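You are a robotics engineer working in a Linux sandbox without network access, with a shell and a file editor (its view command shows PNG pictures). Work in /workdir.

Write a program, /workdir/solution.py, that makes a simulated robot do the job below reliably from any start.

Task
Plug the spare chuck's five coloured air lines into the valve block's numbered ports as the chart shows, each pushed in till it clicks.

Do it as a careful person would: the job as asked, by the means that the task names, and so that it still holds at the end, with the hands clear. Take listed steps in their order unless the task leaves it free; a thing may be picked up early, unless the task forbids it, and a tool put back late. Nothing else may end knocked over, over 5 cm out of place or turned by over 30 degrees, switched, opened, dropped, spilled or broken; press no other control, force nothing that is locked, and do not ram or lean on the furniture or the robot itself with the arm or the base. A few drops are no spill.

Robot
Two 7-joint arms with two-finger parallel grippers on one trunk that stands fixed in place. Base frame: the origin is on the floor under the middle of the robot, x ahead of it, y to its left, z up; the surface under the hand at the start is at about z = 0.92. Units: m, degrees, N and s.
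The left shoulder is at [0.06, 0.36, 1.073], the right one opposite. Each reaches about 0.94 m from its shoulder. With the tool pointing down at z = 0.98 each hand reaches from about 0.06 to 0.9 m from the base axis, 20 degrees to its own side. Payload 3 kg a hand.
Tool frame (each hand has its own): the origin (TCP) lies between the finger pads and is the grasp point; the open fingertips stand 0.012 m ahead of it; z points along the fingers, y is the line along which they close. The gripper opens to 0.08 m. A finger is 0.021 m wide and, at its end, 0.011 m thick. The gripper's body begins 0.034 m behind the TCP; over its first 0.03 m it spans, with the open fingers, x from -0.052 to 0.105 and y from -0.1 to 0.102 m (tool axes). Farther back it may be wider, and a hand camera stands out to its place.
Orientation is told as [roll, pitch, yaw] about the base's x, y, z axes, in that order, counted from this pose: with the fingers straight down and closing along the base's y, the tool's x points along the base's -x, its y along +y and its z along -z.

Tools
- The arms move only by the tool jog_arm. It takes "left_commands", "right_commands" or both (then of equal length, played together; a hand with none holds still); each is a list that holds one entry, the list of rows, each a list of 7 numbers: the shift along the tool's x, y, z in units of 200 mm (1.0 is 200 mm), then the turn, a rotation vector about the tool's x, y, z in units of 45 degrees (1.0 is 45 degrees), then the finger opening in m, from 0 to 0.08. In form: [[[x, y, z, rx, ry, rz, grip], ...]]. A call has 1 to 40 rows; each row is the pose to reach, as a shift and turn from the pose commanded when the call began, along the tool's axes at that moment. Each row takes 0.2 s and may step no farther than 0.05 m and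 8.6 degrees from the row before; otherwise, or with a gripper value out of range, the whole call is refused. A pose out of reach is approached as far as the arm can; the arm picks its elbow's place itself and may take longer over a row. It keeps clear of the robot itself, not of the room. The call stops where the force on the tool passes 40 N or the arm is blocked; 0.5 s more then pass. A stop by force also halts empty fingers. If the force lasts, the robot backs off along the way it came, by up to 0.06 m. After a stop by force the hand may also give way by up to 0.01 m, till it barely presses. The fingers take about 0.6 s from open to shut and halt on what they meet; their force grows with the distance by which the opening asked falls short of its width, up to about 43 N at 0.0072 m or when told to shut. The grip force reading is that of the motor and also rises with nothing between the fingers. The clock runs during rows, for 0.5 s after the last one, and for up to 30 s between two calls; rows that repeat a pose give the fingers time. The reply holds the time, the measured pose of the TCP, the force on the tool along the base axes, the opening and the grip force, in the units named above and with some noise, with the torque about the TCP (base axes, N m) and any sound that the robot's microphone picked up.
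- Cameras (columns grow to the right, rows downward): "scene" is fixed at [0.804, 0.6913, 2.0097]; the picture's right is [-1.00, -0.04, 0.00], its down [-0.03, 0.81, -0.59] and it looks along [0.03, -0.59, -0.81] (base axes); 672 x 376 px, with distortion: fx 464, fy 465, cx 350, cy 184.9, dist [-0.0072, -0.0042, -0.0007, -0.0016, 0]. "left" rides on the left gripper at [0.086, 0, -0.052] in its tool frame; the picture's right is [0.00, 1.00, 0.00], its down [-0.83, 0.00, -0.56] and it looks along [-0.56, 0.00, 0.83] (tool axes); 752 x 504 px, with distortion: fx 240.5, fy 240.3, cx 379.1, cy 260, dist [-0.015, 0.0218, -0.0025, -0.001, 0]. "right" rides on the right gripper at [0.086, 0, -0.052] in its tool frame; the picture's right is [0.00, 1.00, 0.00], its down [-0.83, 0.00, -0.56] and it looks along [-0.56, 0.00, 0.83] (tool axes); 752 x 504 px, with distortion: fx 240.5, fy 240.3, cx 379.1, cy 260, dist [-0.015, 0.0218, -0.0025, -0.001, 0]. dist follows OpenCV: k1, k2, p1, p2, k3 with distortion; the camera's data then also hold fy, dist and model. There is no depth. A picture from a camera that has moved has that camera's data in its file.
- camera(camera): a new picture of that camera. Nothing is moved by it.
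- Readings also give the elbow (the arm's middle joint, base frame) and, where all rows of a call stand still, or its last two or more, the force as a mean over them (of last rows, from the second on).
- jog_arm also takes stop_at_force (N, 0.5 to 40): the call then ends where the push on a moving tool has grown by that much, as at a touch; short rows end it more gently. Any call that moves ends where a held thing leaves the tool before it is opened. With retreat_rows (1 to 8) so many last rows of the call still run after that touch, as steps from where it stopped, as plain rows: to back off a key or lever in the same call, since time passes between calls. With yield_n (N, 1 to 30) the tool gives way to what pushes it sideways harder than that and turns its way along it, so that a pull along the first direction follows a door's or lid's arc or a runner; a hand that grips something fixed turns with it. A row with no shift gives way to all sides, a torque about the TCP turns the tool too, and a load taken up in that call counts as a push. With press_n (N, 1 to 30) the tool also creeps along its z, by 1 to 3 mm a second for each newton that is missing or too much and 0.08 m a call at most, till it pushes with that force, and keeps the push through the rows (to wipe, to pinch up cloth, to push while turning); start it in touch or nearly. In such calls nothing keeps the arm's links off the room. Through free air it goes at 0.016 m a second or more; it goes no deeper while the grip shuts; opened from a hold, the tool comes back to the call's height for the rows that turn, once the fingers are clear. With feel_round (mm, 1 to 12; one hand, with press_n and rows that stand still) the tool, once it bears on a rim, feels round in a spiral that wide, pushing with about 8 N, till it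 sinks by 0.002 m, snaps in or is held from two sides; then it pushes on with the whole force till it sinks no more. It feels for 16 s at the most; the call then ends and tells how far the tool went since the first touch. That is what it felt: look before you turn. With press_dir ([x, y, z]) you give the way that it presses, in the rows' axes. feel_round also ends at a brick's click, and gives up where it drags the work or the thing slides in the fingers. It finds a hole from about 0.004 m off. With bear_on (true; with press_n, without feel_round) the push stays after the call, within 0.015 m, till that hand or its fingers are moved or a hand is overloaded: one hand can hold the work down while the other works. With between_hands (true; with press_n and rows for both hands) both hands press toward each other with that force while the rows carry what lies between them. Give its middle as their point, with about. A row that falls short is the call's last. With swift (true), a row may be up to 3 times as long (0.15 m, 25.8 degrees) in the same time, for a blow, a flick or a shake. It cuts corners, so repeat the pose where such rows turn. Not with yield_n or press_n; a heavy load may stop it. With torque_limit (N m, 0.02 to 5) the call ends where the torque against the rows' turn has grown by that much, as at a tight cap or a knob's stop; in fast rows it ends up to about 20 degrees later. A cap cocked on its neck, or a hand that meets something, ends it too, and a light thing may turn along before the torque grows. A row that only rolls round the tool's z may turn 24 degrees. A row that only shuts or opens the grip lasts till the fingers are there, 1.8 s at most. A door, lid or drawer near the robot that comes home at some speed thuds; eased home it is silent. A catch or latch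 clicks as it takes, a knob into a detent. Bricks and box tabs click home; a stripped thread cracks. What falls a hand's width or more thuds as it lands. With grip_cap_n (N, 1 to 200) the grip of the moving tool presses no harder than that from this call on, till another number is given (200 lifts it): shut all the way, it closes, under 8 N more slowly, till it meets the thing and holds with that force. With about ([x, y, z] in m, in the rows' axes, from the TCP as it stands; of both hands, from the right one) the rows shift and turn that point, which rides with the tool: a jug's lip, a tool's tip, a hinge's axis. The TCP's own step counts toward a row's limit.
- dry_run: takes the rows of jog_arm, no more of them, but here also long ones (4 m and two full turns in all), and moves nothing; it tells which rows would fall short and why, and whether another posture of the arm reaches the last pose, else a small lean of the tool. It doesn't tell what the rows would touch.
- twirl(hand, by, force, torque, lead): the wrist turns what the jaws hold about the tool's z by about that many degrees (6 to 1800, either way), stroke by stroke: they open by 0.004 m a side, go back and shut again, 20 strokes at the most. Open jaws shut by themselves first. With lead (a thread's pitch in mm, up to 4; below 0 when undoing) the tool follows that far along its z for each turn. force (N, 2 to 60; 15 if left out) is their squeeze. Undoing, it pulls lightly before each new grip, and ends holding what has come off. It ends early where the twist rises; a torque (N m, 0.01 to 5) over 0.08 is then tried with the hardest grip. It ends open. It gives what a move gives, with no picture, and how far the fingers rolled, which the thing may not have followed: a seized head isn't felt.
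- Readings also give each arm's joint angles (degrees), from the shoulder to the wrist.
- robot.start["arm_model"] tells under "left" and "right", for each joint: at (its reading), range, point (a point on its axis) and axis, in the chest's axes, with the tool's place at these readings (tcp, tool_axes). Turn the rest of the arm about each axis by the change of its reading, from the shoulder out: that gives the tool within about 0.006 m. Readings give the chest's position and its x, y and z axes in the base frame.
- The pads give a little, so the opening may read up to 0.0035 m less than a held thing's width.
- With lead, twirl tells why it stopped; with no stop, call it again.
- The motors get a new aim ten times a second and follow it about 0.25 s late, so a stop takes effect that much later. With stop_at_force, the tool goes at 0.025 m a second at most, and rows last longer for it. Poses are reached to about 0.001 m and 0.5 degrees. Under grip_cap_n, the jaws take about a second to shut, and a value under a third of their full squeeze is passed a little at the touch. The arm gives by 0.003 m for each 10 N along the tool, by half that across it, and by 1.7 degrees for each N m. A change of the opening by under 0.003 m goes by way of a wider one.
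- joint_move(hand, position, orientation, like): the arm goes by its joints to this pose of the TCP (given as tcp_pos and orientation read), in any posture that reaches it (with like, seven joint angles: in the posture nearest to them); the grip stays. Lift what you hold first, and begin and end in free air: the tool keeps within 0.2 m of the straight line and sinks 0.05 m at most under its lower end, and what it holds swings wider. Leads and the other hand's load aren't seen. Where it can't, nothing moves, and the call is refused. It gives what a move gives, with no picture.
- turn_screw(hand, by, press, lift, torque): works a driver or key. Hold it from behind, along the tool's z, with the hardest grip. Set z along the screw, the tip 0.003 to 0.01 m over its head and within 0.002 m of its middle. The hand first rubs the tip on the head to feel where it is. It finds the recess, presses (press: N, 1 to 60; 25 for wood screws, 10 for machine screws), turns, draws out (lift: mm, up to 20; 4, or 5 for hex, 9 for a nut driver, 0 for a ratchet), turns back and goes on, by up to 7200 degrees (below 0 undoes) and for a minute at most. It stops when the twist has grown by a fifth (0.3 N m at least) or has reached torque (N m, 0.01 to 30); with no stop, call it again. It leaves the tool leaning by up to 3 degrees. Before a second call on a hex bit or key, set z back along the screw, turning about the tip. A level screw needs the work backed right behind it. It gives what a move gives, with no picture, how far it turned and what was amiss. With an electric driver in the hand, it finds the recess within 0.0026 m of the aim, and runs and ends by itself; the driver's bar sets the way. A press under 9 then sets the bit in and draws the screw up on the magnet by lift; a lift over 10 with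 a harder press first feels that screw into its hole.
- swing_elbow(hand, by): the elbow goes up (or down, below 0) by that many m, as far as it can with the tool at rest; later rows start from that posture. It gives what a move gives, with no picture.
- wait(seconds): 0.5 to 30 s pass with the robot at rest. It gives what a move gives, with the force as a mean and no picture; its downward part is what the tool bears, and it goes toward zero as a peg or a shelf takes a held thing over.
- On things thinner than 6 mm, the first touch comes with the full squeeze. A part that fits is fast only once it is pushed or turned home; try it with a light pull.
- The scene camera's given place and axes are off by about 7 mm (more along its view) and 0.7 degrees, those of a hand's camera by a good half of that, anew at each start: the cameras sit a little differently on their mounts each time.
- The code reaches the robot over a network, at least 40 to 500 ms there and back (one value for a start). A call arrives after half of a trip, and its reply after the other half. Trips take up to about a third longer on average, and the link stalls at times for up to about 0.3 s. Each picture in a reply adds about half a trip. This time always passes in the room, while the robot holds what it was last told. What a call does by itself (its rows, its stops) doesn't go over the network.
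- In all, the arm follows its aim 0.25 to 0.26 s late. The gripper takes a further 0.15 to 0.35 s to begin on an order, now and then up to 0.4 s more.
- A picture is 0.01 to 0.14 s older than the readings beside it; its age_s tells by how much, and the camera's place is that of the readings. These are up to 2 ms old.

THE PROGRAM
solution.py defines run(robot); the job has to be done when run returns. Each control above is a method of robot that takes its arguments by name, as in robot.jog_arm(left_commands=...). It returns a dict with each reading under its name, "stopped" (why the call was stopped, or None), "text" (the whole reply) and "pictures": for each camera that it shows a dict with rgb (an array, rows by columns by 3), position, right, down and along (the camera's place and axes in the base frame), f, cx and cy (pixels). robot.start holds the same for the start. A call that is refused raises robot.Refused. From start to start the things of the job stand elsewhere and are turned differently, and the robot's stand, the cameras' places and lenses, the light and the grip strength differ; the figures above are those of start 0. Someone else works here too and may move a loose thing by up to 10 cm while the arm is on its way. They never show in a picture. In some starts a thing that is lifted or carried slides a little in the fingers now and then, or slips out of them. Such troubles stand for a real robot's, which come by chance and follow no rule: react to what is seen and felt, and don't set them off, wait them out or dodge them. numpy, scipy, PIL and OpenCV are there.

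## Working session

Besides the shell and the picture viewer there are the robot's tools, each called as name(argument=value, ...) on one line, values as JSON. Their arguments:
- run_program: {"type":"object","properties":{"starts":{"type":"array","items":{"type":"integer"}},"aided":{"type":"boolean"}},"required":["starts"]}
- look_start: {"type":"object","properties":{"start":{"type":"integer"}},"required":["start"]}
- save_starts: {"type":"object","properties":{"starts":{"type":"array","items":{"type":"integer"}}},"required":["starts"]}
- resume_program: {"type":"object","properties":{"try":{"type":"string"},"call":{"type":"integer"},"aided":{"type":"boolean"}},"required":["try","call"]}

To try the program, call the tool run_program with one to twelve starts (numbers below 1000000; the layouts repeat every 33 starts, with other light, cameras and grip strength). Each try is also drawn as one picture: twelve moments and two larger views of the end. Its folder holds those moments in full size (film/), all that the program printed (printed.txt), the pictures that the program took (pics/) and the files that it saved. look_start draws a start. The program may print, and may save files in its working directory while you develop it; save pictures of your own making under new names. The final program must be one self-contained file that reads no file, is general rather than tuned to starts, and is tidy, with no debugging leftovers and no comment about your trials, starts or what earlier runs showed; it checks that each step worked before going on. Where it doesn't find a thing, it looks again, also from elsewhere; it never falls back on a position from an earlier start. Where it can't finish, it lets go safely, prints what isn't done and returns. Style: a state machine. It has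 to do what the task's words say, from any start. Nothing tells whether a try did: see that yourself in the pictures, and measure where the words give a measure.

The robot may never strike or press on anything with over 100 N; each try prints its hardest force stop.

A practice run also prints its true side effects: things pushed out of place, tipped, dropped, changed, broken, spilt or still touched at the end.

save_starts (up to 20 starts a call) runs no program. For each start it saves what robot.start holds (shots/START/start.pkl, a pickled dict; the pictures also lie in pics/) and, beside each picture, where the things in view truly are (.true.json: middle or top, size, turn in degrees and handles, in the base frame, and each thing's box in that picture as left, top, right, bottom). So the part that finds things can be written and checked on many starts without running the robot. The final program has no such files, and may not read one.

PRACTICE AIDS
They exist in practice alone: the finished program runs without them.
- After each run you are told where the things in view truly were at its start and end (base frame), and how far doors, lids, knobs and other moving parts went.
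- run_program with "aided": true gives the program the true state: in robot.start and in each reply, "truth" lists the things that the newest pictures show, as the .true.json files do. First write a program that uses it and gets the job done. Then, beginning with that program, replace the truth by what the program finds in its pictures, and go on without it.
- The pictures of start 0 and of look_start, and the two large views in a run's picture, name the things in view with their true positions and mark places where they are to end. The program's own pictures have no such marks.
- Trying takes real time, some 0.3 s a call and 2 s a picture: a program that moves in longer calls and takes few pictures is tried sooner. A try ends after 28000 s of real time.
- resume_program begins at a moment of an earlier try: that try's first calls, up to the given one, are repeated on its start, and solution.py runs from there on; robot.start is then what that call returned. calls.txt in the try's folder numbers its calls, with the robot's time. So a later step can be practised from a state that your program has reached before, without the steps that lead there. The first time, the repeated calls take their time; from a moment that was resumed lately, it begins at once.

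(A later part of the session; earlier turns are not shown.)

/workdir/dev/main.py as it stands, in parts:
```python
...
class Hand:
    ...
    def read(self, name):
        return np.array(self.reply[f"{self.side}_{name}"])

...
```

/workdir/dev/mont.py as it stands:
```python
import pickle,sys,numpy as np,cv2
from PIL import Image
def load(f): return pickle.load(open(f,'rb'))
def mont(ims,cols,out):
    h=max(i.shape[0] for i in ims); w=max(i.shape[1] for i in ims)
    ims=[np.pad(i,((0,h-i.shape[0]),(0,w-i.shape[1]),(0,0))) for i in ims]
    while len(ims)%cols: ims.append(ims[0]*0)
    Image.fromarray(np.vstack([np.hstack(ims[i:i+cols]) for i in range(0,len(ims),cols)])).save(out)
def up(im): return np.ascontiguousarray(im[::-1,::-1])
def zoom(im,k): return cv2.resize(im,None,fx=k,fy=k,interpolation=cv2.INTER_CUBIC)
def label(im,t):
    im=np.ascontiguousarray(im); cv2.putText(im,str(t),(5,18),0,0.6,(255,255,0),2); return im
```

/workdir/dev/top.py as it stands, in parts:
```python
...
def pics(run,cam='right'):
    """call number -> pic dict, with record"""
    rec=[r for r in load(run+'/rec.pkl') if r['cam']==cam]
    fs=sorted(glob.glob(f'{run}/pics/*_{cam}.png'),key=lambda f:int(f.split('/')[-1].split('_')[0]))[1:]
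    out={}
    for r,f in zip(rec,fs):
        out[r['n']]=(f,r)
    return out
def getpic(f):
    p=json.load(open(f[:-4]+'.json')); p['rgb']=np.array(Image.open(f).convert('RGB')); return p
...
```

run_program(starts=[74,96,85,81,107,113], aided=true)

```text
start 74: the program ran to its end; ended at 711 s after 411 calls; force stops 0; side effects: none; picture: runs/015_start74/film.png
truly, at the start (base frame, m): yellow air line middle [0.544, 0.143, 0.925]; yellow air plug middle [0.621, 0.123, 0.927], turned -48.0 degrees; blue air line middle [0.554, 0.124, 0.923]; blue air plug middle [0.666, 0.098, 0.927], turned -41.0 degrees; white air line middle [0.552, 0.111, 0.923]; white air plug middle [0.691, 0.072, 0.927], turned -48.0 degrees; red air line middle [0.558, 0.097, 0.923]; red air plug middle [0.732, 0.056, 0.927], turned -47.0 degrees; green air line middle [0.555, 0.074, 0.923]; green air plug middle [0.743, 0.012, 0.927], turned -42.0 degrees; port chart middle [0.403, 0.347, 0.987], turned -52.0 degrees; finished parts tray middle [0.629, 0.488, 0.935], turned -45.0 degrees; nail brush middle [0.792, 0.212, 0.937], turned -45.0 degrees; finished workpiece middle [0.792, 0.354, 0.933], turned 35.0 degrees
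truly, at the end (base frame, m): yellow air line middle [0.6, 0.147, 0.938]; yellow air plug middle [0.707, 0.144, 0.956], turned -45.0 degrees; blue air line middle [0.563, 0.149, 0.935]; blue air plug middle [0.68, 0.17, 0.956], turned -44.0 degrees; white air line middle [0.598, 0.121, 0.931]; white air plug middle [0.761, 0.09, 0.956], turned -45.0 degrees; red air line middle [0.597, 0.099, 0.929]; red air plug middle [0.788, 0.064, 0.956], turned -45.0 degrees; green air line middle [0.542, 0.112, 0.929]; green air plug middle [0.734, 0.117, 0.956], turned -45.0 degrees; nail brush middle [0.792, 0.212, 0.937], turned -45.0 degrees; hex key middle [0.898, 0.106, 0.922], turned -35.0 degrees; sponge middle [0.948, 0.184, 0.936]; port chart middle [0.403, 0.347, 0.987], turned -52.0 degrees; finished workpiece middle [0.792, 0.354, 0.933], turned 35.0 degrees; rubber stamp middle [0.905, 0.297, 0.959], turned -45.0 degrees
truly, parts that move: air supply valve turns from 0 (shut) to 90 (open) degrees: 90 at the start, 90 to 90 on the way, 90 at the end
Done: blue in port 1, yellow in port 2, green in port 3, white in port 4, red in port 5

start 96: the program ran to its end; ended at 501 s after 295 calls; force stops 0; side effects: none; picture: runs/015_start96/film.png
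truly, at the start (base frame, m): yellow air line middle [0.395, -0.225, 0.923]; yellow air plug middle [0.454, -0.29, 0.927], turned -96.0 degrees; blue air line middle [0.374, -0.245, 0.923]; blue air plug middle [0.43, -0.337, 0.927], turned -90.0 degrees; white air line middle [0.37, -0.256, 0.923]; white air plug middle [0.451, -0.371, 0.927], turned -91.0 degrees; red air line middle [0.354, -0.271, 0.923]; red air plug middle [0.433, -0.418, 0.927], turned -93.0 degrees; green air line middle [0.349, -0.286, 0.923]; green air plug middle [0.46, -0.464, 0.927], turned -97.0 degrees; port chart middle [0.423, -0.007, 0.987], turned -82.0 degrees; hex key middle [0.61, -0.51, 0.922], turned -80.0 degrees; finished parts tray middle [0.69, -0.05, 0.935], turned -90.0 degrees; nail brush middle [0.61, -0.36, 0.937], turned -90.0 degrees
truly, at the end (base frame, m): yellow air line middle [0.425, -0.269, 0.937]; yellow air plug middle [0.501, -0.348, 0.955], turned -92.0 degrees; blue air line middle [0.408, -0.249, 0.932]; blue air plug middle [0.502, -0.31, 0.956], turned -90.0 degrees; white air line middle [0.403, -0.283, 0.931]; white air plug middle [0.502, -0.424, 0.956], turned -89.0 degrees; red air line middle [0.396, -0.303, 0.929]; red air plug middle [0.502, -0.462, 0.956], turned -90.0 degrees; green air line middle [0.36, -0.262, 0.928]; green air plug middle [0.502, -0.386, 0.956], turned -90.0 degrees; nail brush middle [0.61, -0.36, 0.937], turned -90.0 degrees; hex key middle [0.61, -0.51, 0.922], turned -80.0 degrees; sponge middle [0.7, -0.49, 0.936]; finished workpiece middle [0.71, -0.26, 0.933], turned -10.0 degrees; rubber stamp middle [0.75, -0.38, 0.959], turned -90.0 degrees; air supply valve middle [0.706, -0.641, 0.982], turned to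 90.0 degrees (shut 0.0, open 90.0)
truly, parts that move: air supply valve turns from 0 (shut) to 90 (open) degrees: 90 at the start, 90 to 90 on the way, 90 at the end; chuck valve turns from 0 (shut) to 90 (open) degrees: 0 at the start, 0 to 0 on the way, 0 at the end
Done: blue in port 1, yellow in port 2, green in port 3, white in port 4, red in port 5

start 85: the program ran to its end; ended at 511 s after 313 calls; force stops 0; side effects: none; picture: runs/015_start85/film.png
truly, at the start (base frame, m): yellow air line middle [0.512, -0.032, 0.923]; yellow air plug middle [0.596, -0.048, 0.927], turned -48.0 degrees; blue air line middle [0.511, -0.047, 0.923]; blue air plug middle [0.626, -0.071, 0.927], turned -52.0 degrees; white air line middle [0.517, -0.065, 0.923]; white air plug middle [0.655, -0.095, 0.927], turned -43.0 degrees; red air line middle [0.519, -0.087, 0.923]; red air plug middle [0.671, -0.132, 0.927], turned -49.0 degrees; green air line middle [0.537, -0.105, 0.923]; green air plug middle [0.752, -0.161, 0.927], turned -47.0 degrees; finished workpiece middle [0.757, 0.177, 0.933], turned 35.0 degrees; finished parts tray middle [0.594, 0.311, 0.935], turned -45.0 degrees; nail brush middle [0.757, 0.035, 0.937], turned -45.0 degrees; rubber stamp middle [0.87, 0.12, 0.959], turned -45.0 degrees; steel parts dish middle [0.813, 0.389, 0.941], turned -45.0 degrees; cut-out slug middle [0.675, 0.476, 0.929], turned -50.0 degrees
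truly, at the end (base frame, m): yellow air line middle [0.562, -0.03, 0.939]; yellow air plug middle [0.671, -0.033, 0.956], turned -46.0 degrees; blue air line middle [0.534, -0.029, 0.933]; blue air plug middle [0.645, -0.006, 0.956], turned -45.0 degrees; white air line middle [0.557, -0.054, 0.931]; white air plug middle [0.725, -0.086, 0.956], turned -45.0 degrees; red air line middle [0.574, -0.08, 0.931]; red air plug middle [0.752, -0.113, 0.956], turned -45.0 degrees; green air line middle [0.505, -0.074, 0.928]; green air plug middle [0.698, -0.06, 0.956], turned -45.0 degrees; nail brush middle [0.757, 0.035, 0.937], turned -45.0 degrees; hex key middle [0.863, -0.071, 0.922], turned -35.0 degrees; sponge middle [0.912, 0.007, 0.936]; finished workpiece middle [0.757, 0.177, 0.933], turned 35.0 degrees; rubber stamp middle [0.87, 0.12, 0.959], turned -45.0 degrees; air supply valve middle [1.023, -0.095, 0.982], turned to 90.0 degrees (shut 0.0, open 90.0)
truly, parts that move: air supply valve turns from 0 (shut) to 90 (open) degrees: 90 at the start, 90 to 90 on the way, 90 at the end; chuck valve turns from 0 (shut) to 90 (open) degrees: 0 at the start, 0 to 0 on the way, 0 at the end
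Done: blue in port 1, yellow in port 2, green in port 3, white in port 4, red in port 5

start 81: the program ran to its end; ended at 327 s after 232 calls; force stops 0; side effects: none; picture: runs/015_start81/film.png
truly, at the start (base frame, m): yellow air line middle [0.526, 0.044, 0.923]; yellow air plug middle [0.619, 0.043, 0.927], turned -42.0 degrees; blue air line middle [0.517, 0.018, 0.923]; blue air plug middle [0.629, -0.011, 0.927], turned -42.0 degrees; white air line middle [0.519, 0.001, 0.923]; white air plug middle [0.651, -0.038, 0.927], turned -39.0 degrees; red air line middle [0.521, -0.014, 0.923]; red air plug middle [0.686, -0.061, 0.927], turned -42.0 degrees; green air line middle [0.535, -0.033, 0.923]; green air plug middle [0.744, -0.089, 0.927], turned -45.0 degrees; port chart middle [0.363, 0.248, 0.987], turned -47.0 degrees; finished parts tray middle [0.594, 0.382, 0.935], turned -45.0 degrees; finished workpiece middle [0.757, 0.247, 0.933], turned 35.0 degrees; nail brush middle [0.757, 0.106, 0.937], turned -45.0 degrees
truly, at the end (base frame, m): yellow air line middle [0.532, 0.038, 0.925]; yellow air plug middle [0.636, 0.019, 0.927], turned -57.0 degrees; blue air line middle [0.526, 0.048, 0.927]; blue air plug middle [0.643, 0.064, 0.955], turned -46.0 degrees; white air line middle [0.518, 0.001, 0.923]; white air plug middle [0.651, -0.038, 0.927], turned -39.0 degrees; red air line middle [0.521, -0.014, 0.923]; red air plug middle [0.686, -0.061, 0.927], turned -42.0 degrees; green air line middle [0.535, -0.033, 0.923]; green air plug middle [0.744, -0.089, 0.927], turned -45.0 degrees; nail brush middle [0.757, 0.106, 0.937], turned -45.0 degrees; hex key middle [0.863, 0.0, 0.922], turned -35.0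 degrees; sponge middle [0.912, 0.078, 0.936]; rubber stamp middle [0.87, 0.191, 0.959], turned -45.0 degrees; finished workpiece middle [0.757, 0.247, 0.933], turned 35.0 degrees; air supply valve middle [1.023, -0.025, 0.982], turned to 90.0 degrees (shut 0.0, open 90.0)
truly, parts that move: air supply valve turns from 0 (shut) to 90 (open) degrees: 90 at the start, 90 to 90 on the way, 90 at the end
Not done: could not get hold of the yellow plug. Not plugged in: red, yellow, green, white.

start 107: the program ran to its end; ended at 447 s after 298 calls; force stops 0; side effects: none; picture: runs/015_start107/film.png
truly, at the start (base frame, m): yellow air line middle [0.544, 0.143, 0.925]; yellow air plug middle [0.621, 0.123, 0.927], turned -48.0 degrees; blue air line middle [0.554, 0.124, 0.923]; blue air plug middle [0.666, 0.098, 0.927], turned -41.0 degrees; white air line middle [0.552, 0.111, 0.923]; white air plug middle [0.691, 0.072, 0.927], turned -48.0 degrees; red air line middle [0.558, 0.097, 0.923]; red air plug middle [0.732, 0.056, 0.927], turned -47.0 degrees; green air line middle [0.555, 0.074, 0.923]; green air plug middle [0.743, 0.012, 0.927], turned -42.0 degrees; port chart middle [0.403, 0.347, 0.987], turned -52.0 degrees; finished parts tray middle [0.629, 0.488, 0.935], turned -45.0 degrees; finished workpiece middle [0.792, 0.354, 0.933], turned 35.0 degrees
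truly, at the end (base frame, m): yellow air line middle [0.6, 0.147, 0.94]; yellow air plug middle [0.707, 0.144, 0.956], turned -45.0 degrees; blue air line middle [0.569, 0.146, 0.934]; blue air plug middle [0.68, 0.171, 0.956], turned -45.0 degrees; white air line middle [0.594, 0.121, 0.932]; white air plug middle [0.761, 0.09, 0.956], turned -45.0 degrees; red air line middle [0.598, 0.099, 0.929]; red air plug middle [0.788, 0.064, 0.956], turned -45.0 degrees; green air line middle [0.542, 0.112, 0.929]; green air plug middle [0.734, 0.117, 0.956], turned -45.0 degrees; nail brush middle [0.792, 0.212, 0.937], turned -45.0 degrees; hex key middle [0.898, 0.106, 0.922], turned -35.0 degrees; sponge middle [0.948, 0.184, 0.936]; port chart middle [0.403, 0.347, 0.987], turned -52.0 degrees; finished workpiece middle [0.792, 0.354, 0.933], turned 35.0 degrees; rubber stamp middle [0.905, 0.297, 0.959], turned -45.0 degrees
truly, parts that move: air supply valve turns from 0 (shut) to 90 (open) degrees: 90 at the start, 90 to 90 on the way, 90 at the end
Done: blue in port 1, yellow in port 2, green in port 3, white in port 4, red in port 5

start 113: the program ran to its end; ended at 556 s after 288 calls; force stops 0; side effects: none; picture: runs/015_start113/film.png
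truly, at the start (base frame, m): yellow air line middle [0.51, 0.047, 0.923]; yellow air plug middle [0.591, 0.048, 0.927], turned -46.0 degrees; blue air line middle [0.52, 0.029, 0.923]; blue air plug middle [0.638, 0.019, 0.927], turned -40.0 degrees; white air line middle [0.523, 0.006, 0.923]; white air plug middle [0.667, -0.027, 0.927], turned -45.0 degrees; red air line middle [0.519, -0.011, 0.923]; red air plug middle [0.688, -0.059, 0.927], turned -51.0 degrees; green air line middle [0.524, -0.027, 0.923]; green air plug middle [0.72, -0.08, 0.927], turned -44.0 degrees; port chart middle [0.396, 0.263, 0.987], turned -51.0 degrees; finished parts tray middle [0.594, 0.382, 0.935], turned -45.0 degrees
truly, at the end (base frame, m): yellow air line middle [0.563, 0.039, 0.936]; yellow air plug middle [0.672, 0.038, 0.956], turned -45.0 degrees; blue air line middle [0.533, 0.041, 0.93]; blue air plug middle [0.644, 0.064, 0.956], turned -44.0 degrees; white air line middle [0.554, 0.014, 0.931]; white air plug middle [0.725, -0.016, 0.956], turned -46.0 degrees; red air line middle [0.566, -0.007, 0.931]; red air plug middle [0.752, -0.043, 0.956], turned -45.0 degrees; green air line middle [0.507, 0.004, 0.929]; green air plug middle [0.698, 0.011, 0.956], turned -45.0 degrees; nail brush middle [0.757, 0.106, 0.937], turned -45.0 degrees; hex key middle [0.863, 0.0, 0.922], turned -35.0 degrees; sponge middle [0.912, 0.078, 0.936]; finished workpiece middle [0.757, 0.247, 0.933], turned 35.0 degrees; rubber stamp middle [0.87, 0.191, 0.959], turned -45.0 degrees; port chart middle [0.396, 0.263, 0.987], turned -51.0 degrees
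truly, parts that move: air supply valve turns from 0 (shut) to 90 (open) degrees: 90 at the start, 90 to 90 on the way, 90 at the end; chuck valve turns from 0 (shut) to 90 (open) degrees: 0 at the start, 0 to 0 on the way, 0 at the end
Done: blue in port 1, yellow in port 2, green in port 3, white in port 4, red in port 5
```

```bash
cd /workdir && python dev/sum.py runs/015*; dev/lg runs/015_start81 200 | tail -90
```

```text
015_start107 Y>-0.18 Y>-0.18 Y>-0.18 [drop] B [half] !heard: snap#82 !back_out !heard: pop#95 !put_back B>1.85 B [half] !back_out !put_back B>1.83 [drop] B Y [half] !back_out !put_back Y>-0.18 Y ~ G>6.21 R W [slide] G | Done
015_start113 Y>-0.18 [drop] Y>-0.18 B Y [drop] !put_back !stop@take#95 !stop@take#96 !balk:y !stop@take#106 !stop@take#107 !balk:y rear36 !balk:y rear36 !balk:y rear36 Y>-0.18 Y G>6.21 R W G [half] !back_out !put_back G>6.24 G | Done
015_start74 Y>-0.18 Y>-0.18 Y>-0.18 Y>-0.18 [drop] B rear26 !balk:y rear26 !balk:y rear16 !balk:y rear26 !balk:y rear36 !balk:y rear36 !stop@take#170 !balk:y rear36 !stop@take#182 !stop@take#183 !balk:y rear26 Y>-0.18 Y [drop] !put_back Y G>6.16 R [slide] [half] !stop@line_up#270 !heard: snap#270 !back_out !heard: pop#283 !put_back R>4.21 R [half] !back_out !put_back R>4.21 R W [slide] [half] W G | Done
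015_start81 Y>-0.18 B Y [half] !back_out !put_back Y>-0.18 Y [half] !stop@take#118 !stop@take#119 !balk:y !stop@take#129 !stop@take#130 !balk:y rear16 !balk:y rear26 !balk:y rear36 !balk:y !stop@take#176 !stop@take#177 !balk:y rear16 !balk:y rear26 !balk:y rear36 !balk:y !stop@take#223 !stop@take#224 !balk:y !let_go | Not done: could not get hold of the yellow plug. Not plugged in: red, yellow, green, white.
015_start85 Y>-0.18 [drop] Y>-0.18 B [half] !heard: snap#66 !back_out !heard: pop#79 !put_back B>1.68 B [slide] G>6.21 R>5.05 [drop] W>2.95 Y [slide] [half] !back_out !put_back Y>-0.18 Y ~ R W G [half] !back_out !put_back G>6.24 G | Done
015_start96 G>5.16 [drop] G>6.21 [drop] R>5.00 W [half] !back_out !put_back W>2.88 Y>-0.18 B Y [half] !back_out !put_back Y>-0.18 Y W [slide] [half] !stop@take#224 !stop@take#225 !balk:w W [slide] R G | Done
STATE approach yellow  
NOTE fit 1 d [ 0.6  0.8 -0.6] tip d [ 0.6  0.9 -0.2] p 0.9 r 0.5 expl 0.62
STATE take yellow  
NOTE grasp grip 0.005 turn 5 lean 11 overlap 3.8 6.8 (1.73,49,7.0 y-15 p0) err [ 0.   0.6 -0.2] [0.6314 0.0152 0.9351]
#118 t176.8 jog_ r [0.6319, 0.0152, 0.9525] [0.4, -11.6, 34.4] F [-0.7, -1.3, 3.0] T [0.07, 0.03, -0.02] gap 0.022 0.0 j4 104.8 ['STOP 6 
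#119 t178.5 jog_ r [0.6323, 0.0156, 0.95] [0.5, -11.9, 34.6] F [-1.5, -0.9, 5.5] T [0.15, 0.03, 0.04] gap 0.022 0.1 j4 105.0 ['STOP 6 
STATE withdraw yellow  
STATE survey yellow  
SURVEY R(4.09,71,7.0 y2 p0) Y(1.72,49,7.0 y-16 p0) G(5.69,50,7.0 y-1 p0) W(3.04,79,7.8 y5 p3) seated ['blue']
STATE choose yellow  
STATE approach yellow  
NOTE fit 1 d [ 0.5  0.9 -0.3] tip d [0.4 1.1 0. ] p 0.8 r 0.3 expl 0.56
STATE take yellow  
NOTE grasp grip 0.005 turn 5 lean 3 overlap 3.8 6.8 (1.71,49,7.0 y-15 p0) err [-0.4  0.8 -0.2] [0.6319 0.0161 0.9338]
#129 t192.3 jog_ r [0.6327, 0.0158, 0.9536] [0.2, -3.4, 34.6] F [-0.3, 0.2, 4.2] T [0.1, 0.05, -0.03] gap 0.0216 0.1 j4 96.6 ['STOP 6 
#130 t194.1 jog_ r [0.6338, 0.0151, 0.9507] [0.5, -4.0, 34.6] F [1.0, -0.5, 4.3] T [0.15, 0.04, 0.0] gap 0.0216 0.0 j4 97.1 ['STOP 6 
STATE withdraw yellow  
STATE survey yellow  
SURVEY R(4.10,71,7.0 y2 p0) Y(1.71,49,7.0 y-16 p0) G(5.70,50,7.0 y-1 p0) W(3.04,79,7.7 y5 p3) seated ['blue']
STATE choose yellow  
STATE approach yellow  
NOTE fit 1 d [ 1.1  0.4 -0.3] tip d [1.1 0.4 0.1] p 1.0 r -1.0 expl 0.55
STATE take yellow  
NOTE grasp grip 0.016 turn 0 lean 7 overlap 3.8 6.8 (1.72,49,7.0 y-15 p0) err [ 0.5  0.6 -0.2] [0.6217 0.0103 0.9345]
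STATE withdraw yellow  
STATE survey yellow  
SURVEY R(4.10,71,7.0 y2 p0) Y(1.72,50,7.0 y-15 p0) G(5.69,50,7.0 y-1 p0) W(3.04,79,7.7 y5 p3) seated ['blue']
STATE choose yellow  
STATE approach yellow  
NOTE fit 1 d [ 0.7  0.6 -0.1] tip d [0.8 0.5 0.3] p 1.0 r -1.4 expl 0.53
STATE take yellow  
NOTE grasp grip 0.026 turn 5 lean 5 overlap 3.8 6.8 (1.72,49,7.0 y-15 p0) err [ 0.5  0.6 -0.2] [0.6133 0.0054 0.9341]
STATE withdraw yellow  
STATE survey yellow  
SURVEY R(4.10,71,7.0 y2 p0) Y(1.71,49,7.0 y-15 p0) G(5.70,50,7.0 y-2 p0) W(3.04,79,7.9 y5 p4) seated ['blue']
STATE choose yellow  
STATE approach yellow  
NOTE fit 1 d [ 0.5  0.6 -0.2] tip d [0.5 0.5 0.2] p 1.1 r -1.8 expl 0.54
STATE take yellow  
NOTE grasp grip 0.036 turn 10 lean 5 overlap 3.7 6.7 (1.70,49,7.0 y-15 p0) err [-0.3  0.6 -0.2] [0.605  0.0012 0.9341]
STATE withdraw yellow  
STATE survey yellow  
SURVEY R(4.10,70,7.0 y2 p0) Y(1.70,48,7.0 y-14 p0) G(5.71,50,7.0 y-1 p0) W(3.04,78,7.7 y5 p3) seated ['blue']
STATE choose yellow  
STATE approach yellow  
NOTE fit 1 d [ 0.6 -0.2 -0.4] tip d [ 0.6 -0.2 -0.2] p 0.3 r 0.5 expl 0.55
STATE take yellow  
NOTE grasp grip 0.005 turn 0 lean 7 overlap 3.7 6.7 (1.71,49,7.0 y-14 p0) err [-0.3  0.3 -0.2] [0.6316 0.0162 0.9345]
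#176 t254.7 jog_ r [0.6329, 0.0163, 0.9521] [0.7, -8.0, 31.3] F [-0.5, -1.6, 3.4] T [0.15, 0.03, 0.05] gap 0.0219 0.1 j4 101.2 ['STOP 6 
#177 t256.5 jog_ r [0.6328, 0.0158, 0.95] [0.5, -7.8, 30.9] F [-0.4, -1.5, 4.7] T [0.16, 0.04, 0.01] gap 0.0218 0.1 j4 101.1 ['STOP 6 
STATE withdraw yellow  
STATE survey yellow  
SURVEY R(4.11,71,7.0 y2 p0) Y(1.71,49,7.0 y-13 p0) G(5.70,50,7.0 y-1 p0) W(3.05,79,7.7 y6 p3) seated ['blue']
STATE choose yellow  
STATE approach yellow  
NOTE fit 1 d [ 0.7  0.5 -0.2] tip d [0.7 0.4 0.2] p 1.0 r 0.3 expl 0.54
STATE take yellow  
NOTE grasp grip 0.016 turn 5 lean 9 overlap 3.7 6.7 (1.71,49,7.0 y-13 p0) err [-0.4  0.  -0.2] [0.622  0.0099 0.9348]
STATE withdraw yellow  
STATE survey yellow  
SURVEY R(4.10,71,7.0 y2 p0) Y(1.70,50,7.0 y-14 p0) G(5.69,51,7.0 y-1 p0) W(3.04,79,7.8 y6 p3) seated ['blue']
STATE choose yellow  
STATE approach yellow  
NOTE fit 1 d [ 1.2  1.1 -0.2] tip d [1.2 1.1 0.1] p 0.9 r -0.5 expl 0.57
STATE take yellow  
NOTE grasp grip 0.026 turn 5 lean 3 overlap 3.7 6.7 (1.69,50,7.0 y-14 p0) err [-0.4  0.1 -0.2] [0.613  0.0056 0.9338]
STATE withdraw yellow  
STATE survey yellow  
SURVEY R(4.10,71,7.0 y2 p0) Y(1.68,49,7.0 y-15 p0) G(5.70,50,7.0 y-1 p0) W(3.04,79,7.7 y6 p3) seated ['blue']
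STATE choose yellow  
STATE approach yellow  
NOTE fit 1 d [ 0.8  0.7 -0. ] tip d [0.7 0.8 0.7] p 1.7 r -0.1 expl 0.52
STATE take yellow  
NOTE grasp grip 0.036 turn 15 lean 15 overlap 3.3 6.3 (1.68,49,7.0 y-14 p0) err [ 0.4  0.7 -0.2] [ 0.6027 -0.0003  0.9356]
STATE withdraw yellow  
STATE survey yellow  
SURVEY R(4.10,71,7.0 y2 p0) Y(1.67,50,7.0 y-14 p0) G(5.70,50,7.0 y-1 p0) W(3.04,79,7.8 y6 p3) seated ['blue']
STATE choose yellow  
STATE approach yellow  
NOTE fit 1 d [ 1.   0.7 -0.4] tip d [ 1.   0.8 -0.2] p 0.4 r -0.8 expl 0.60
STATE take yellow  
NOTE grasp grip 0.005 turn 0 lean 5 overlap 3.8 6.8 (1.67,50,7.0 y-14 p0) err [ 0.2  0.7 -0.2] [0.6304 0.0168 0.9341]
#223 t316.4 jog_ r [0.631, 0.0174, 0.9565] [0.2, -5.2, 31.5] F [0.1, -0.6, 4.7] T [0.13, 0.01, 0.03] gap 0.0216 0.0 j4 98.5 ['STOP 5 
#224 t318.2 jog_ r [0.6321, 0.0167, 0.9525] [0.4, -5.6, 31.5] F [-0.2, -0.3, 5.0] T [0.15, 0.02, -0.03] gap 0.0216 0.2 j4 99.0 ['STOP 6 
STATE withdraw yellow  
STATE survey yellow  
SURVEY R(4.10,71,7.0 y2 p0) Y(1.68,50,7.0 y-12 p0) G(5.69,50,7.0 y-2 p0) W(3.04,79,7.7 y6 p3) seated ['blue']
STATE choose yellow  
STATE approach yellow  
STATE let_go yellow  
```

View /workdir/runs/015_start81/film.png

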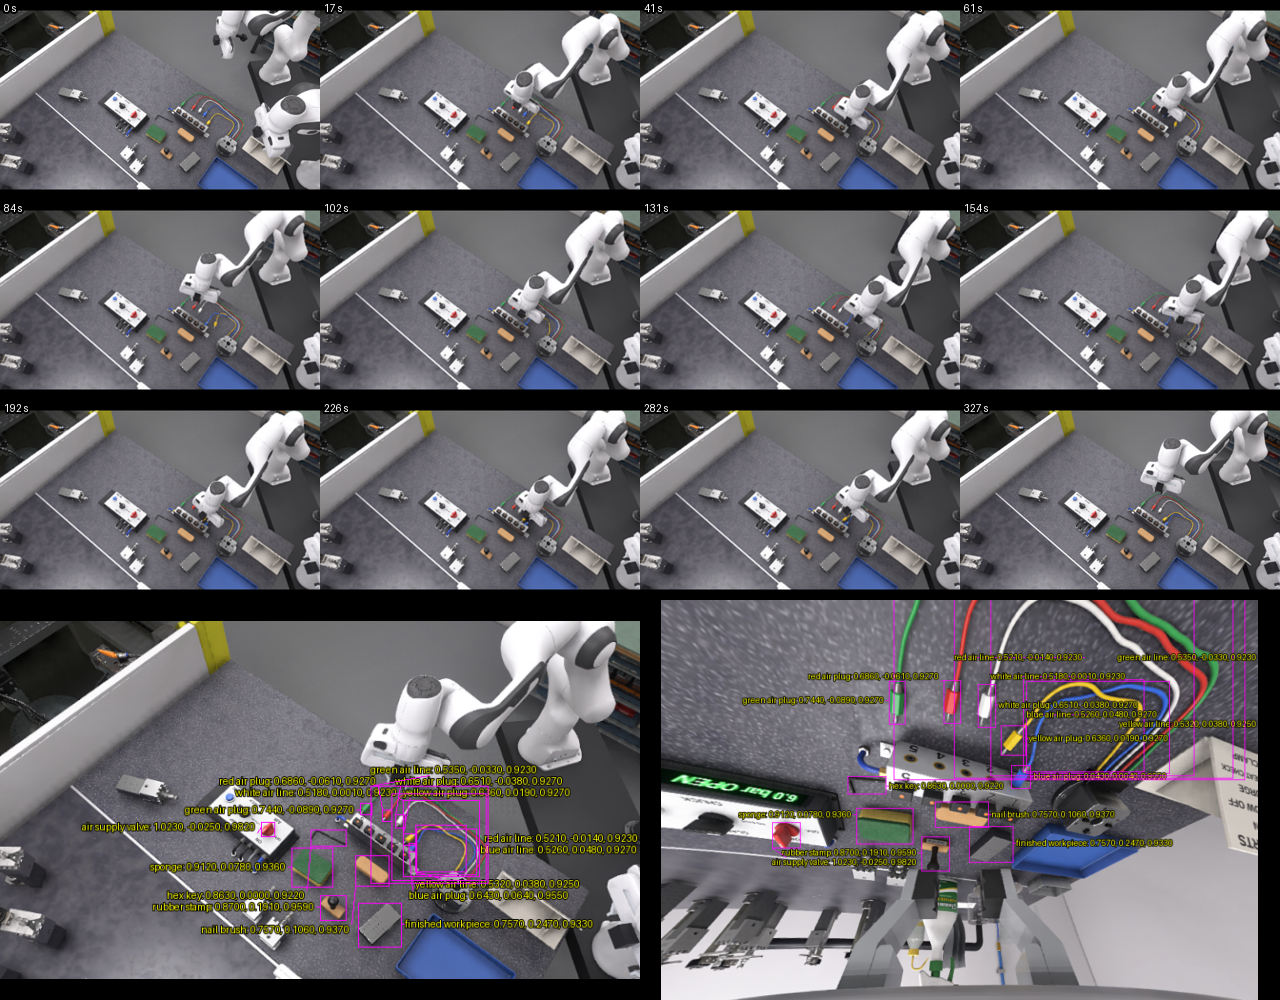

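```bash
cd /workdir && dev/sh runs/015_start81 115 170 190 | grep -v "SURVEY\|choose\|survey\|NOTE fit" | head -70; python dev/top.py runs/015_start81 >/dev/null 2>&1; sed -n 1,40p dev/top.py
```

```text
#115 t172.3 [0.631, 0.0173, 1.0014] [0.1, -3.1, 34.4] F [-0.4, -0.4, 0.1] gap 0.0221 0.0  
STATE take yellow  
NOTE grasp grip 0.005 turn 5 lean 11 overlap 3.8 6.8 (1.73,49,7.0 y-15 p0) err [ 0.   0.6 -0.2] [0.6314 0.0152 0.9351]
#117 t174.0 [0.6313, 0.0162, 0.9909] [0.0, -11.0, 34.5] F [0.6, 0.0, 0.1] gap 0.0221 0.0  
#118 t176.8 [0.6319, 0.0152, 0.9525] [0.4, -11.6, 34.4] F [-0.7, -1.3, 3.0] gap 0.022 0.0 ['STOP 6 '] {'saf': 8}
#119 t178.5 [0.6323, 0.0156, 0.95] [0.5, -11.9, 34.6] F [-1.5, -0.9, 5.5] gap 0.022 0.1 ['STOP 6 '] {'saf': 8}
STATE withdraw yellow  
#120 t179.3 [0.6325, 0.0158, 0.9501] [0.2, -11.1, 34.8] F [-1.0, -1.3, 4.9] gap 0.0216 0.0  
#121 t180.9 [0.6297, 0.0136, 1.0077] [0.0, -10.8, 34.7] F [-0.1, -0.2, 0.6] gap 0.0217 0.2  
#122 t182.1 [0.65, -0.009, 1.0418] [-0.2, -12.8, 27.0] F [0.1, 0.1, -0.4] gap 0.0217 0.1  
#124 t184.0 [0.6847, -0.0438, 1.0434] [-0.1, -12.7, 62.7] F [-0.1, 0.2, -0.7] gap 0.0217 0.2  
STATE approach yellow  
#126 t187.2 [0.6306, 0.0159, 0.9992] [-0.1, -8.6, 44.0] F [-0.5, 0.0, 0.1] gap 0.0247 0.2  
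STATE take yellow  
NOTE grasp grip 0.005 turn 5 lean 3 overlap 3.8 6.8 (1.71,49,7.0 y-15 p0) err [-0.4  0.8 -0.2] [0.6319 0.0161 0.9338]
#128 t189.7 [0.6314, 0.0159, 0.9887] [-0.2, -2.8, 34.7] F [-0.2, 0.3, -0.5] gap 0.0217 0.1  
#129 t192.3 [0.6327, 0.0158, 0.9536] [0.2, -3.4, 34.6] F [-0.3, 0.2, 4.2] gap 0.0216 0.1 ['STOP 6 '] {'saf': 8}
#130 t194.1 [0.6338, 0.0151, 0.9507] [0.5, -4.0, 34.6] F [1.0, -0.5, 4.3] gap 0.0216 0.0 ['STOP 6 '] {'saf': 8}
STATE withdraw yellow  
#131 t194.9 [0.6335, 0.0149, 0.9507] [0.2, -3.2, 34.6] F [0.7, 0.5, 5.2] gap 0.0216 0.0  
#132 t196.5 [0.63, 0.0137, 1.0075] [0.0, -2.9, 34.6] F [0.2, 0.4, 0.7] gap 0.0217 0.0  
#133 t197.9 [0.6477, -0.0083, 1.0434] [-0.3, -12.6, 27.0] F [-0.5, -0.7, -1.0] gap 0.0217 0.0  
#135 t199.8 [0.6844, -0.0434, 1.0449] [0.0, -12.5, 63.2] F [0.0, 0.0, 0.3] gap 0.0217 0.0  
STATE approach yellow  
#137 t202.8 [0.6229, 0.0115, 0.9982] [-0.3, -6.6, 29.2] F [-0.1, -0.3, -0.1] gap 0.0217 0.2  
STATE take yellow  
NOTE grasp grip 0.016 turn 0 lean 7 overlap 3.8 6.8 (1.72,49,7.0 y-15 p0) err [ 0.5  0.6 -0.2] [0.6217 0.0103 0.9345]
#139 t204.5 [0.6225, 0.0116, 0.9885] [-0.3, -6.6, 29.8] F [0.3, -1.1, 0.4] gap 0.0217 0.1  
#140 t207.2 [0.6224, 0.0118, 0.9463] [0.1, -7.2, 29.6] F [1.7, -0.5, 6.2] gap 0.0216 0.2  {'saf': 8}
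#141 t208.6 [0.6219, 0.0105, 0.9382] [0.1, -7.2, 29.6] F [0.1, -0.3, 6.0] gap 0.0213 0.1  {'saf': 8}
#142 t209.6 [0.6222, 0.0108, 0.9378] [0.2, -7.2, 29.6] F [0.5, 0.1, 8.1] gap 0.0213 0.1  {'saf': 8}
STATE withdraw yellow  
#143 t210.4 [0.6222, 0.0109, 0.9378] [0.2, -7.2, 29.6] F [1.7, -0.2, 6.9] gap 0.0213 0.0  
#144 t212.4 [0.6186, 0.0078, 1.01] [-0.2, -6.8, 29.7] F [0.7, 0.8, 0.6] gap 0.0215 0.0  
#145 t213.6 [0.6487, -0.0096, 1.0457] [-0.1, -12.9, 27.1] F [0.2, -0.1, -0.4] gap 0.0215 0.1  
#147 t215.6 [0.6852, -0.0445, 1.0444] [0.1, -12.7, 63.0] F [0.3, 0.2, -0.4] gap 0.0215 0.1  
STATE approach yellow  
#149 t218.6 [0.6122, 0.0046, 0.9989] [-0.2, -11.2, 24.7] F [0.5, 0.4, 0.4] gap 0.0157 0.0  
STATE take yellow  
NOTE grasp grip 0.026 turn 5 lean 5 overlap 3.8 6.8 (1.72,49,7.0 y-15 p0) err [ 0.5  0.6 -0.2] [0.6133 0.0054 0.9341]
#151 t220.4 [0.6138, 0.0054, 0.9892] [0.0, -4.8, 34.6] F [-0.9, 0.6, -0.3] gap 0.0157 0.0  
#152 t223.1 [0.6135, 0.0049, 0.9416] [0.0, -4.9, 34.5] F [0.7, 0.3, 2.4] gap 0.0156 0.0  {'saf': 8}
#153 t224.5 [0.6144, 0.0058, 0.9368] [0.2, -5.0, 34.5] F [-0.1, 0.9, 5.2] gap 0.0156 0.0  {'saf': 8}
#154 t225.5 [0.6142, 0.0057, 0.9367] [0.2, -5.1, 34.5] F [1.2, 0.4, 7.4] gap 0.0156 0.0  {'saf': 8}
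STATE withdraw yellow  
#155 t226.3 [0.6142, 0.0057, 0.9367] [0.2, -5.1, 34.5] F [2.5, 0.7, 5.7] gap 0.0157 0.1  
#156 t228.3 [0.611, 0.0034, 1.0098] [0.0, -4.9, 34.6] F [0.1, 0.4, -0.3] gap 0.0157 0.0  
#157 t229.5 [0.6493, -0.0096, 1.0447] [0.0, -12.9, 27.1] F [0.8, -0.2, 0.6] gap 0.0157 0.0  
#159 t231.5 [0.6845, -0.044, 1.0448] [-0.1, -12.9, 62.9] F [0.2, -0.7, -0.4] gap 0.0157 0.1  
STATE approach yellow  
#161 t234.6 [0.6057, 0.0, 1.0] [0.0, -3.2, 30.1] F [0.4, -0.2, -0.4] gap 0.0157 0.1  
STATE take yellow  
NOTE grasp grip 0.036 turn 10 lean 5 overlap 3.7 6.7 (1.70,49,7.0 y-15 p0) err [-0.3  0.6 -0.2] [0.605  0.0012 0.9341]
#163 t236.4 [0.6054, 0.001, 0.9888] [-0.1, -4.8, 39.9] F [-0.3, -0.6, 0.2] gap 0.0178 0.1  
#164 t239.1 [0.6052, 0.0021, 0.9432] [-0.1, -4.9, 39.8] F [0.0, -0.4, 0.9] gap 0.0178 0.0  {'saf': 8}
#165 t240.5 [0.6056, 0.0022, 0.9368] [0.0, -4.9, 39.8] F [-0.5, -0.3, 6.6] gap 0.0178 0.2  {'saf': 8}
#166 t241.5 [0.6056, 0.0022, 0.9368] [0.0, -4.9, 39.8] F [0.2, -0.3, 5.6] gap 0.0178 0.4  {'saf': 8}
STATE withdraw yellow  
#167 t242.3 [0.6056, 0.0022, 0.9368] [0.0, -4.9, 39.8] F [-0.6, -0.1, 6.3] gap 0.0178 0.2  
#168 t244.3 [0.602, -0.0015, 1.0092] [-0.1, -4.8, 39.8] F [-0.2, 0.4, 0.7] gap 0.0178 0.0  
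#169 t245.5 [0.6493, -0.0092, 1.0445] [0.0, -13.0, 27.1] F [-0.5, -0.3, 0.4] gap 0.0178 0.0  
import sys,json,glob; sys.path.insert(0,'dev')
from mont import *; from core1 import *
def pics(run,cam='right'):
    """call number -> pic dict, with record"""
    rec=[r for r in load(run+'/rec.pkl') if r['cam']==cam]
    fs=sorted(glob.glob(f'{run}/pics/*_{cam}.png'),key=lambda f:int(f.split('/')[-1].split('_')[0]))[1:]
    out={}
    for r,f in zip(rec,fs):
        out[r['n']]=(f,r)
    return out
def getpic(f):
    p=json.load(open(f[:-4]+'.json')); p['rgb']=np.array(Image.open(f).convert('RGB')); return p
def surveys(run):
    L=open(run+'/log.txt').read().split('\n'); out=[]; n=None
    for l in L:
        if l.startswith('#') and 'camera' in l: n=int(l.split()[0][1:])
        if l.startswith('SURVEY'): out.append(n)
    return out
if __name__=='__main__':
    run=sys.argv[1]; P=pics(run); ns=[int(a) for a in sys.argv[2:]] or surveys(run)[:9]
    ims=[label(up(getpic(P[n][0])['rgb'])[140:,100:640].copy(),n) for n in ns]
    mont(ims,3,'v/a.png')
```

```bash
cd /workdir && python - <<'EOF'
import sys; sys.path.insert(0,'dev')
from top import *
ims=[]
for run,ns in (('runs/015_start81',(123,125,138)),('runs/015_start74',None),('runs/015_start113',None)):
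    P=pics(run)
    if ns is None:
        L=open(run+'/log.txt').read().split('\n'); n=None; ns=[]; prev=''
        for l in L:
            if l.startswith('#') and 'camera' in l: n=int(l.split()[0][1:])
            if l.startswith('NOTE grasp') and 'grip 0.026' in l or 'grip 0.036' in l:
                k=sorted(P); i=k.index(n); ns=k[i-2:i+1]; break
    ims+=[label(up(getpic(P[n][0])['rgb'])[140:,100:640].copy(),n) for n in ns]
mont(ims,3,'v/a.png')
EOF
dev/lg runs/015_start74 200 | grep -A2 -B1 "grip 0.0[123]" | grep "NOTE grasp\|SURVEY" | head -12;  dev/lg runs/015_start113 200 | grep "NOTE grasp" | sed -n 4,12p
```

```text
NOTE grasp grip 0.026 turn 0 lean 11 overlap 0.0 0.0 (0.75,68,7.9 y4 p4) err [-0.8  0.4  0.8] [0.6138 0.1167 0.9351]
NOTE grasp grip 0.026 turn 0 lean 15 overlap 0.0 0.0 (0.75,67,7.0 y2 p0) err [-0.3  1.1 -0.2] [0.6134 0.1173 0.9357]
NOTE grasp grip 0.016 turn -15 lean 23 overlap 0.0 0.7 (0.72,68,7.0 y3 p0) err [-0.5  0.5 -0.2] [0.6174 0.1244 0.9365]
NOTE grasp grip 0.026 turn 0 lean 23 overlap 0.0 0.0 (0.70,68,7.0 y3 p0) err [ 0.2  1.  -0.2] [0.6111 0.1165 0.9365]
NOTE grasp grip 0.036 turn 0 lean 11 overlap 0.0 0.0 (0.69,69,7.0 y4 p0) err [-0.6  0.5 -0.2] [0.6055 0.1103 0.9351]
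NOTE grasp grip 0.036 turn 0 lean 11 overlap 0.0 0.0 (0.67,69,7.0 y3 p0) err [-0.6  1.1 -0.2] [0.6041 0.1113 0.9351]
NOTE grasp grip 0.036 turn 0 lean 13 overlap 0.0 0.0 (0.67,69,7.0 y4 p0) err [-0.4  1.1 -0.2] [0.6043 0.1107 0.9354]
NOTE grasp grip 0.026 turn -15 lean 23 overlap 0.0 0.0 (0.66,69,7.7 y3 p3) err [-0.3  0.4  0.5] [0.6087 0.1177 0.9365]
NOTE grasp grip 0.005 turn 0 lean 7 overlap 0.0 0.0 (-0.17,60,7.0 y7 p0) err [-0.3 -0.2 -0.4] [0.575  0.0571 0.9342]
NOTE grasp grip 0.005 turn -5 lean 7 overlap 3.7 6.7 (0.54,47,7.0 y2 p0) err [ 0.3 -0.  -0.4] [0.6031 0.0477 0.9342]
NOTE grasp grip 0.005 turn -5 lean 7 overlap 3.6 6.6 (0.55,47,7.0 y2 p0) err [ 0.4 -0.1 -0.4] [0.6033 0.0477 0.9342]
NOTE grasp grip 0.036 turn -15 lean 15 overlap 1.0 4.0 (0.55,47,7.0 y1 p0) err [ 0.2 -0.3 -0.4] [0.5802 0.0246 0.9354]
NOTE grasp grip 0.036 turn -15 lean 15 overlap 0.0 2.9 (0.55,47,7.0 y-0 p0) err [-0.1  0.4 -0.4] [0.5792 0.025  0.9354]
NOTE grasp grip 0.036 turn -15 lean 15 overlap 0.0 2.1 (0.55,47,7.0 y-1 p0) err [-0.2  0.4 -0.4] [0.5785 0.0255 0.9354]
NOTE grasp grip 0.005 turn 0 lean 7 overlap 0.0 0.0 (-0.25,59,7.0 y1 p0) err [ 0.1  0.4 -0.4] [0.573  0.0602 0.9342]
NOTE grasp grip 0.005 turn 0 lean 7 overlap 0.0 0.0 (5.09,60,7.0 y1 p0) err [-0.6 -0.1 -0.4] [ 0.7152 -0.0843  0.9342]
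NOTE grasp grip 0.005 turn 0 lean 7 overlap 0.0 0.0 (4.14,60,7.0 y-1 p0) err [-0.2  0.2 -0.4] [ 0.6895 -0.0589  0.9342]
```

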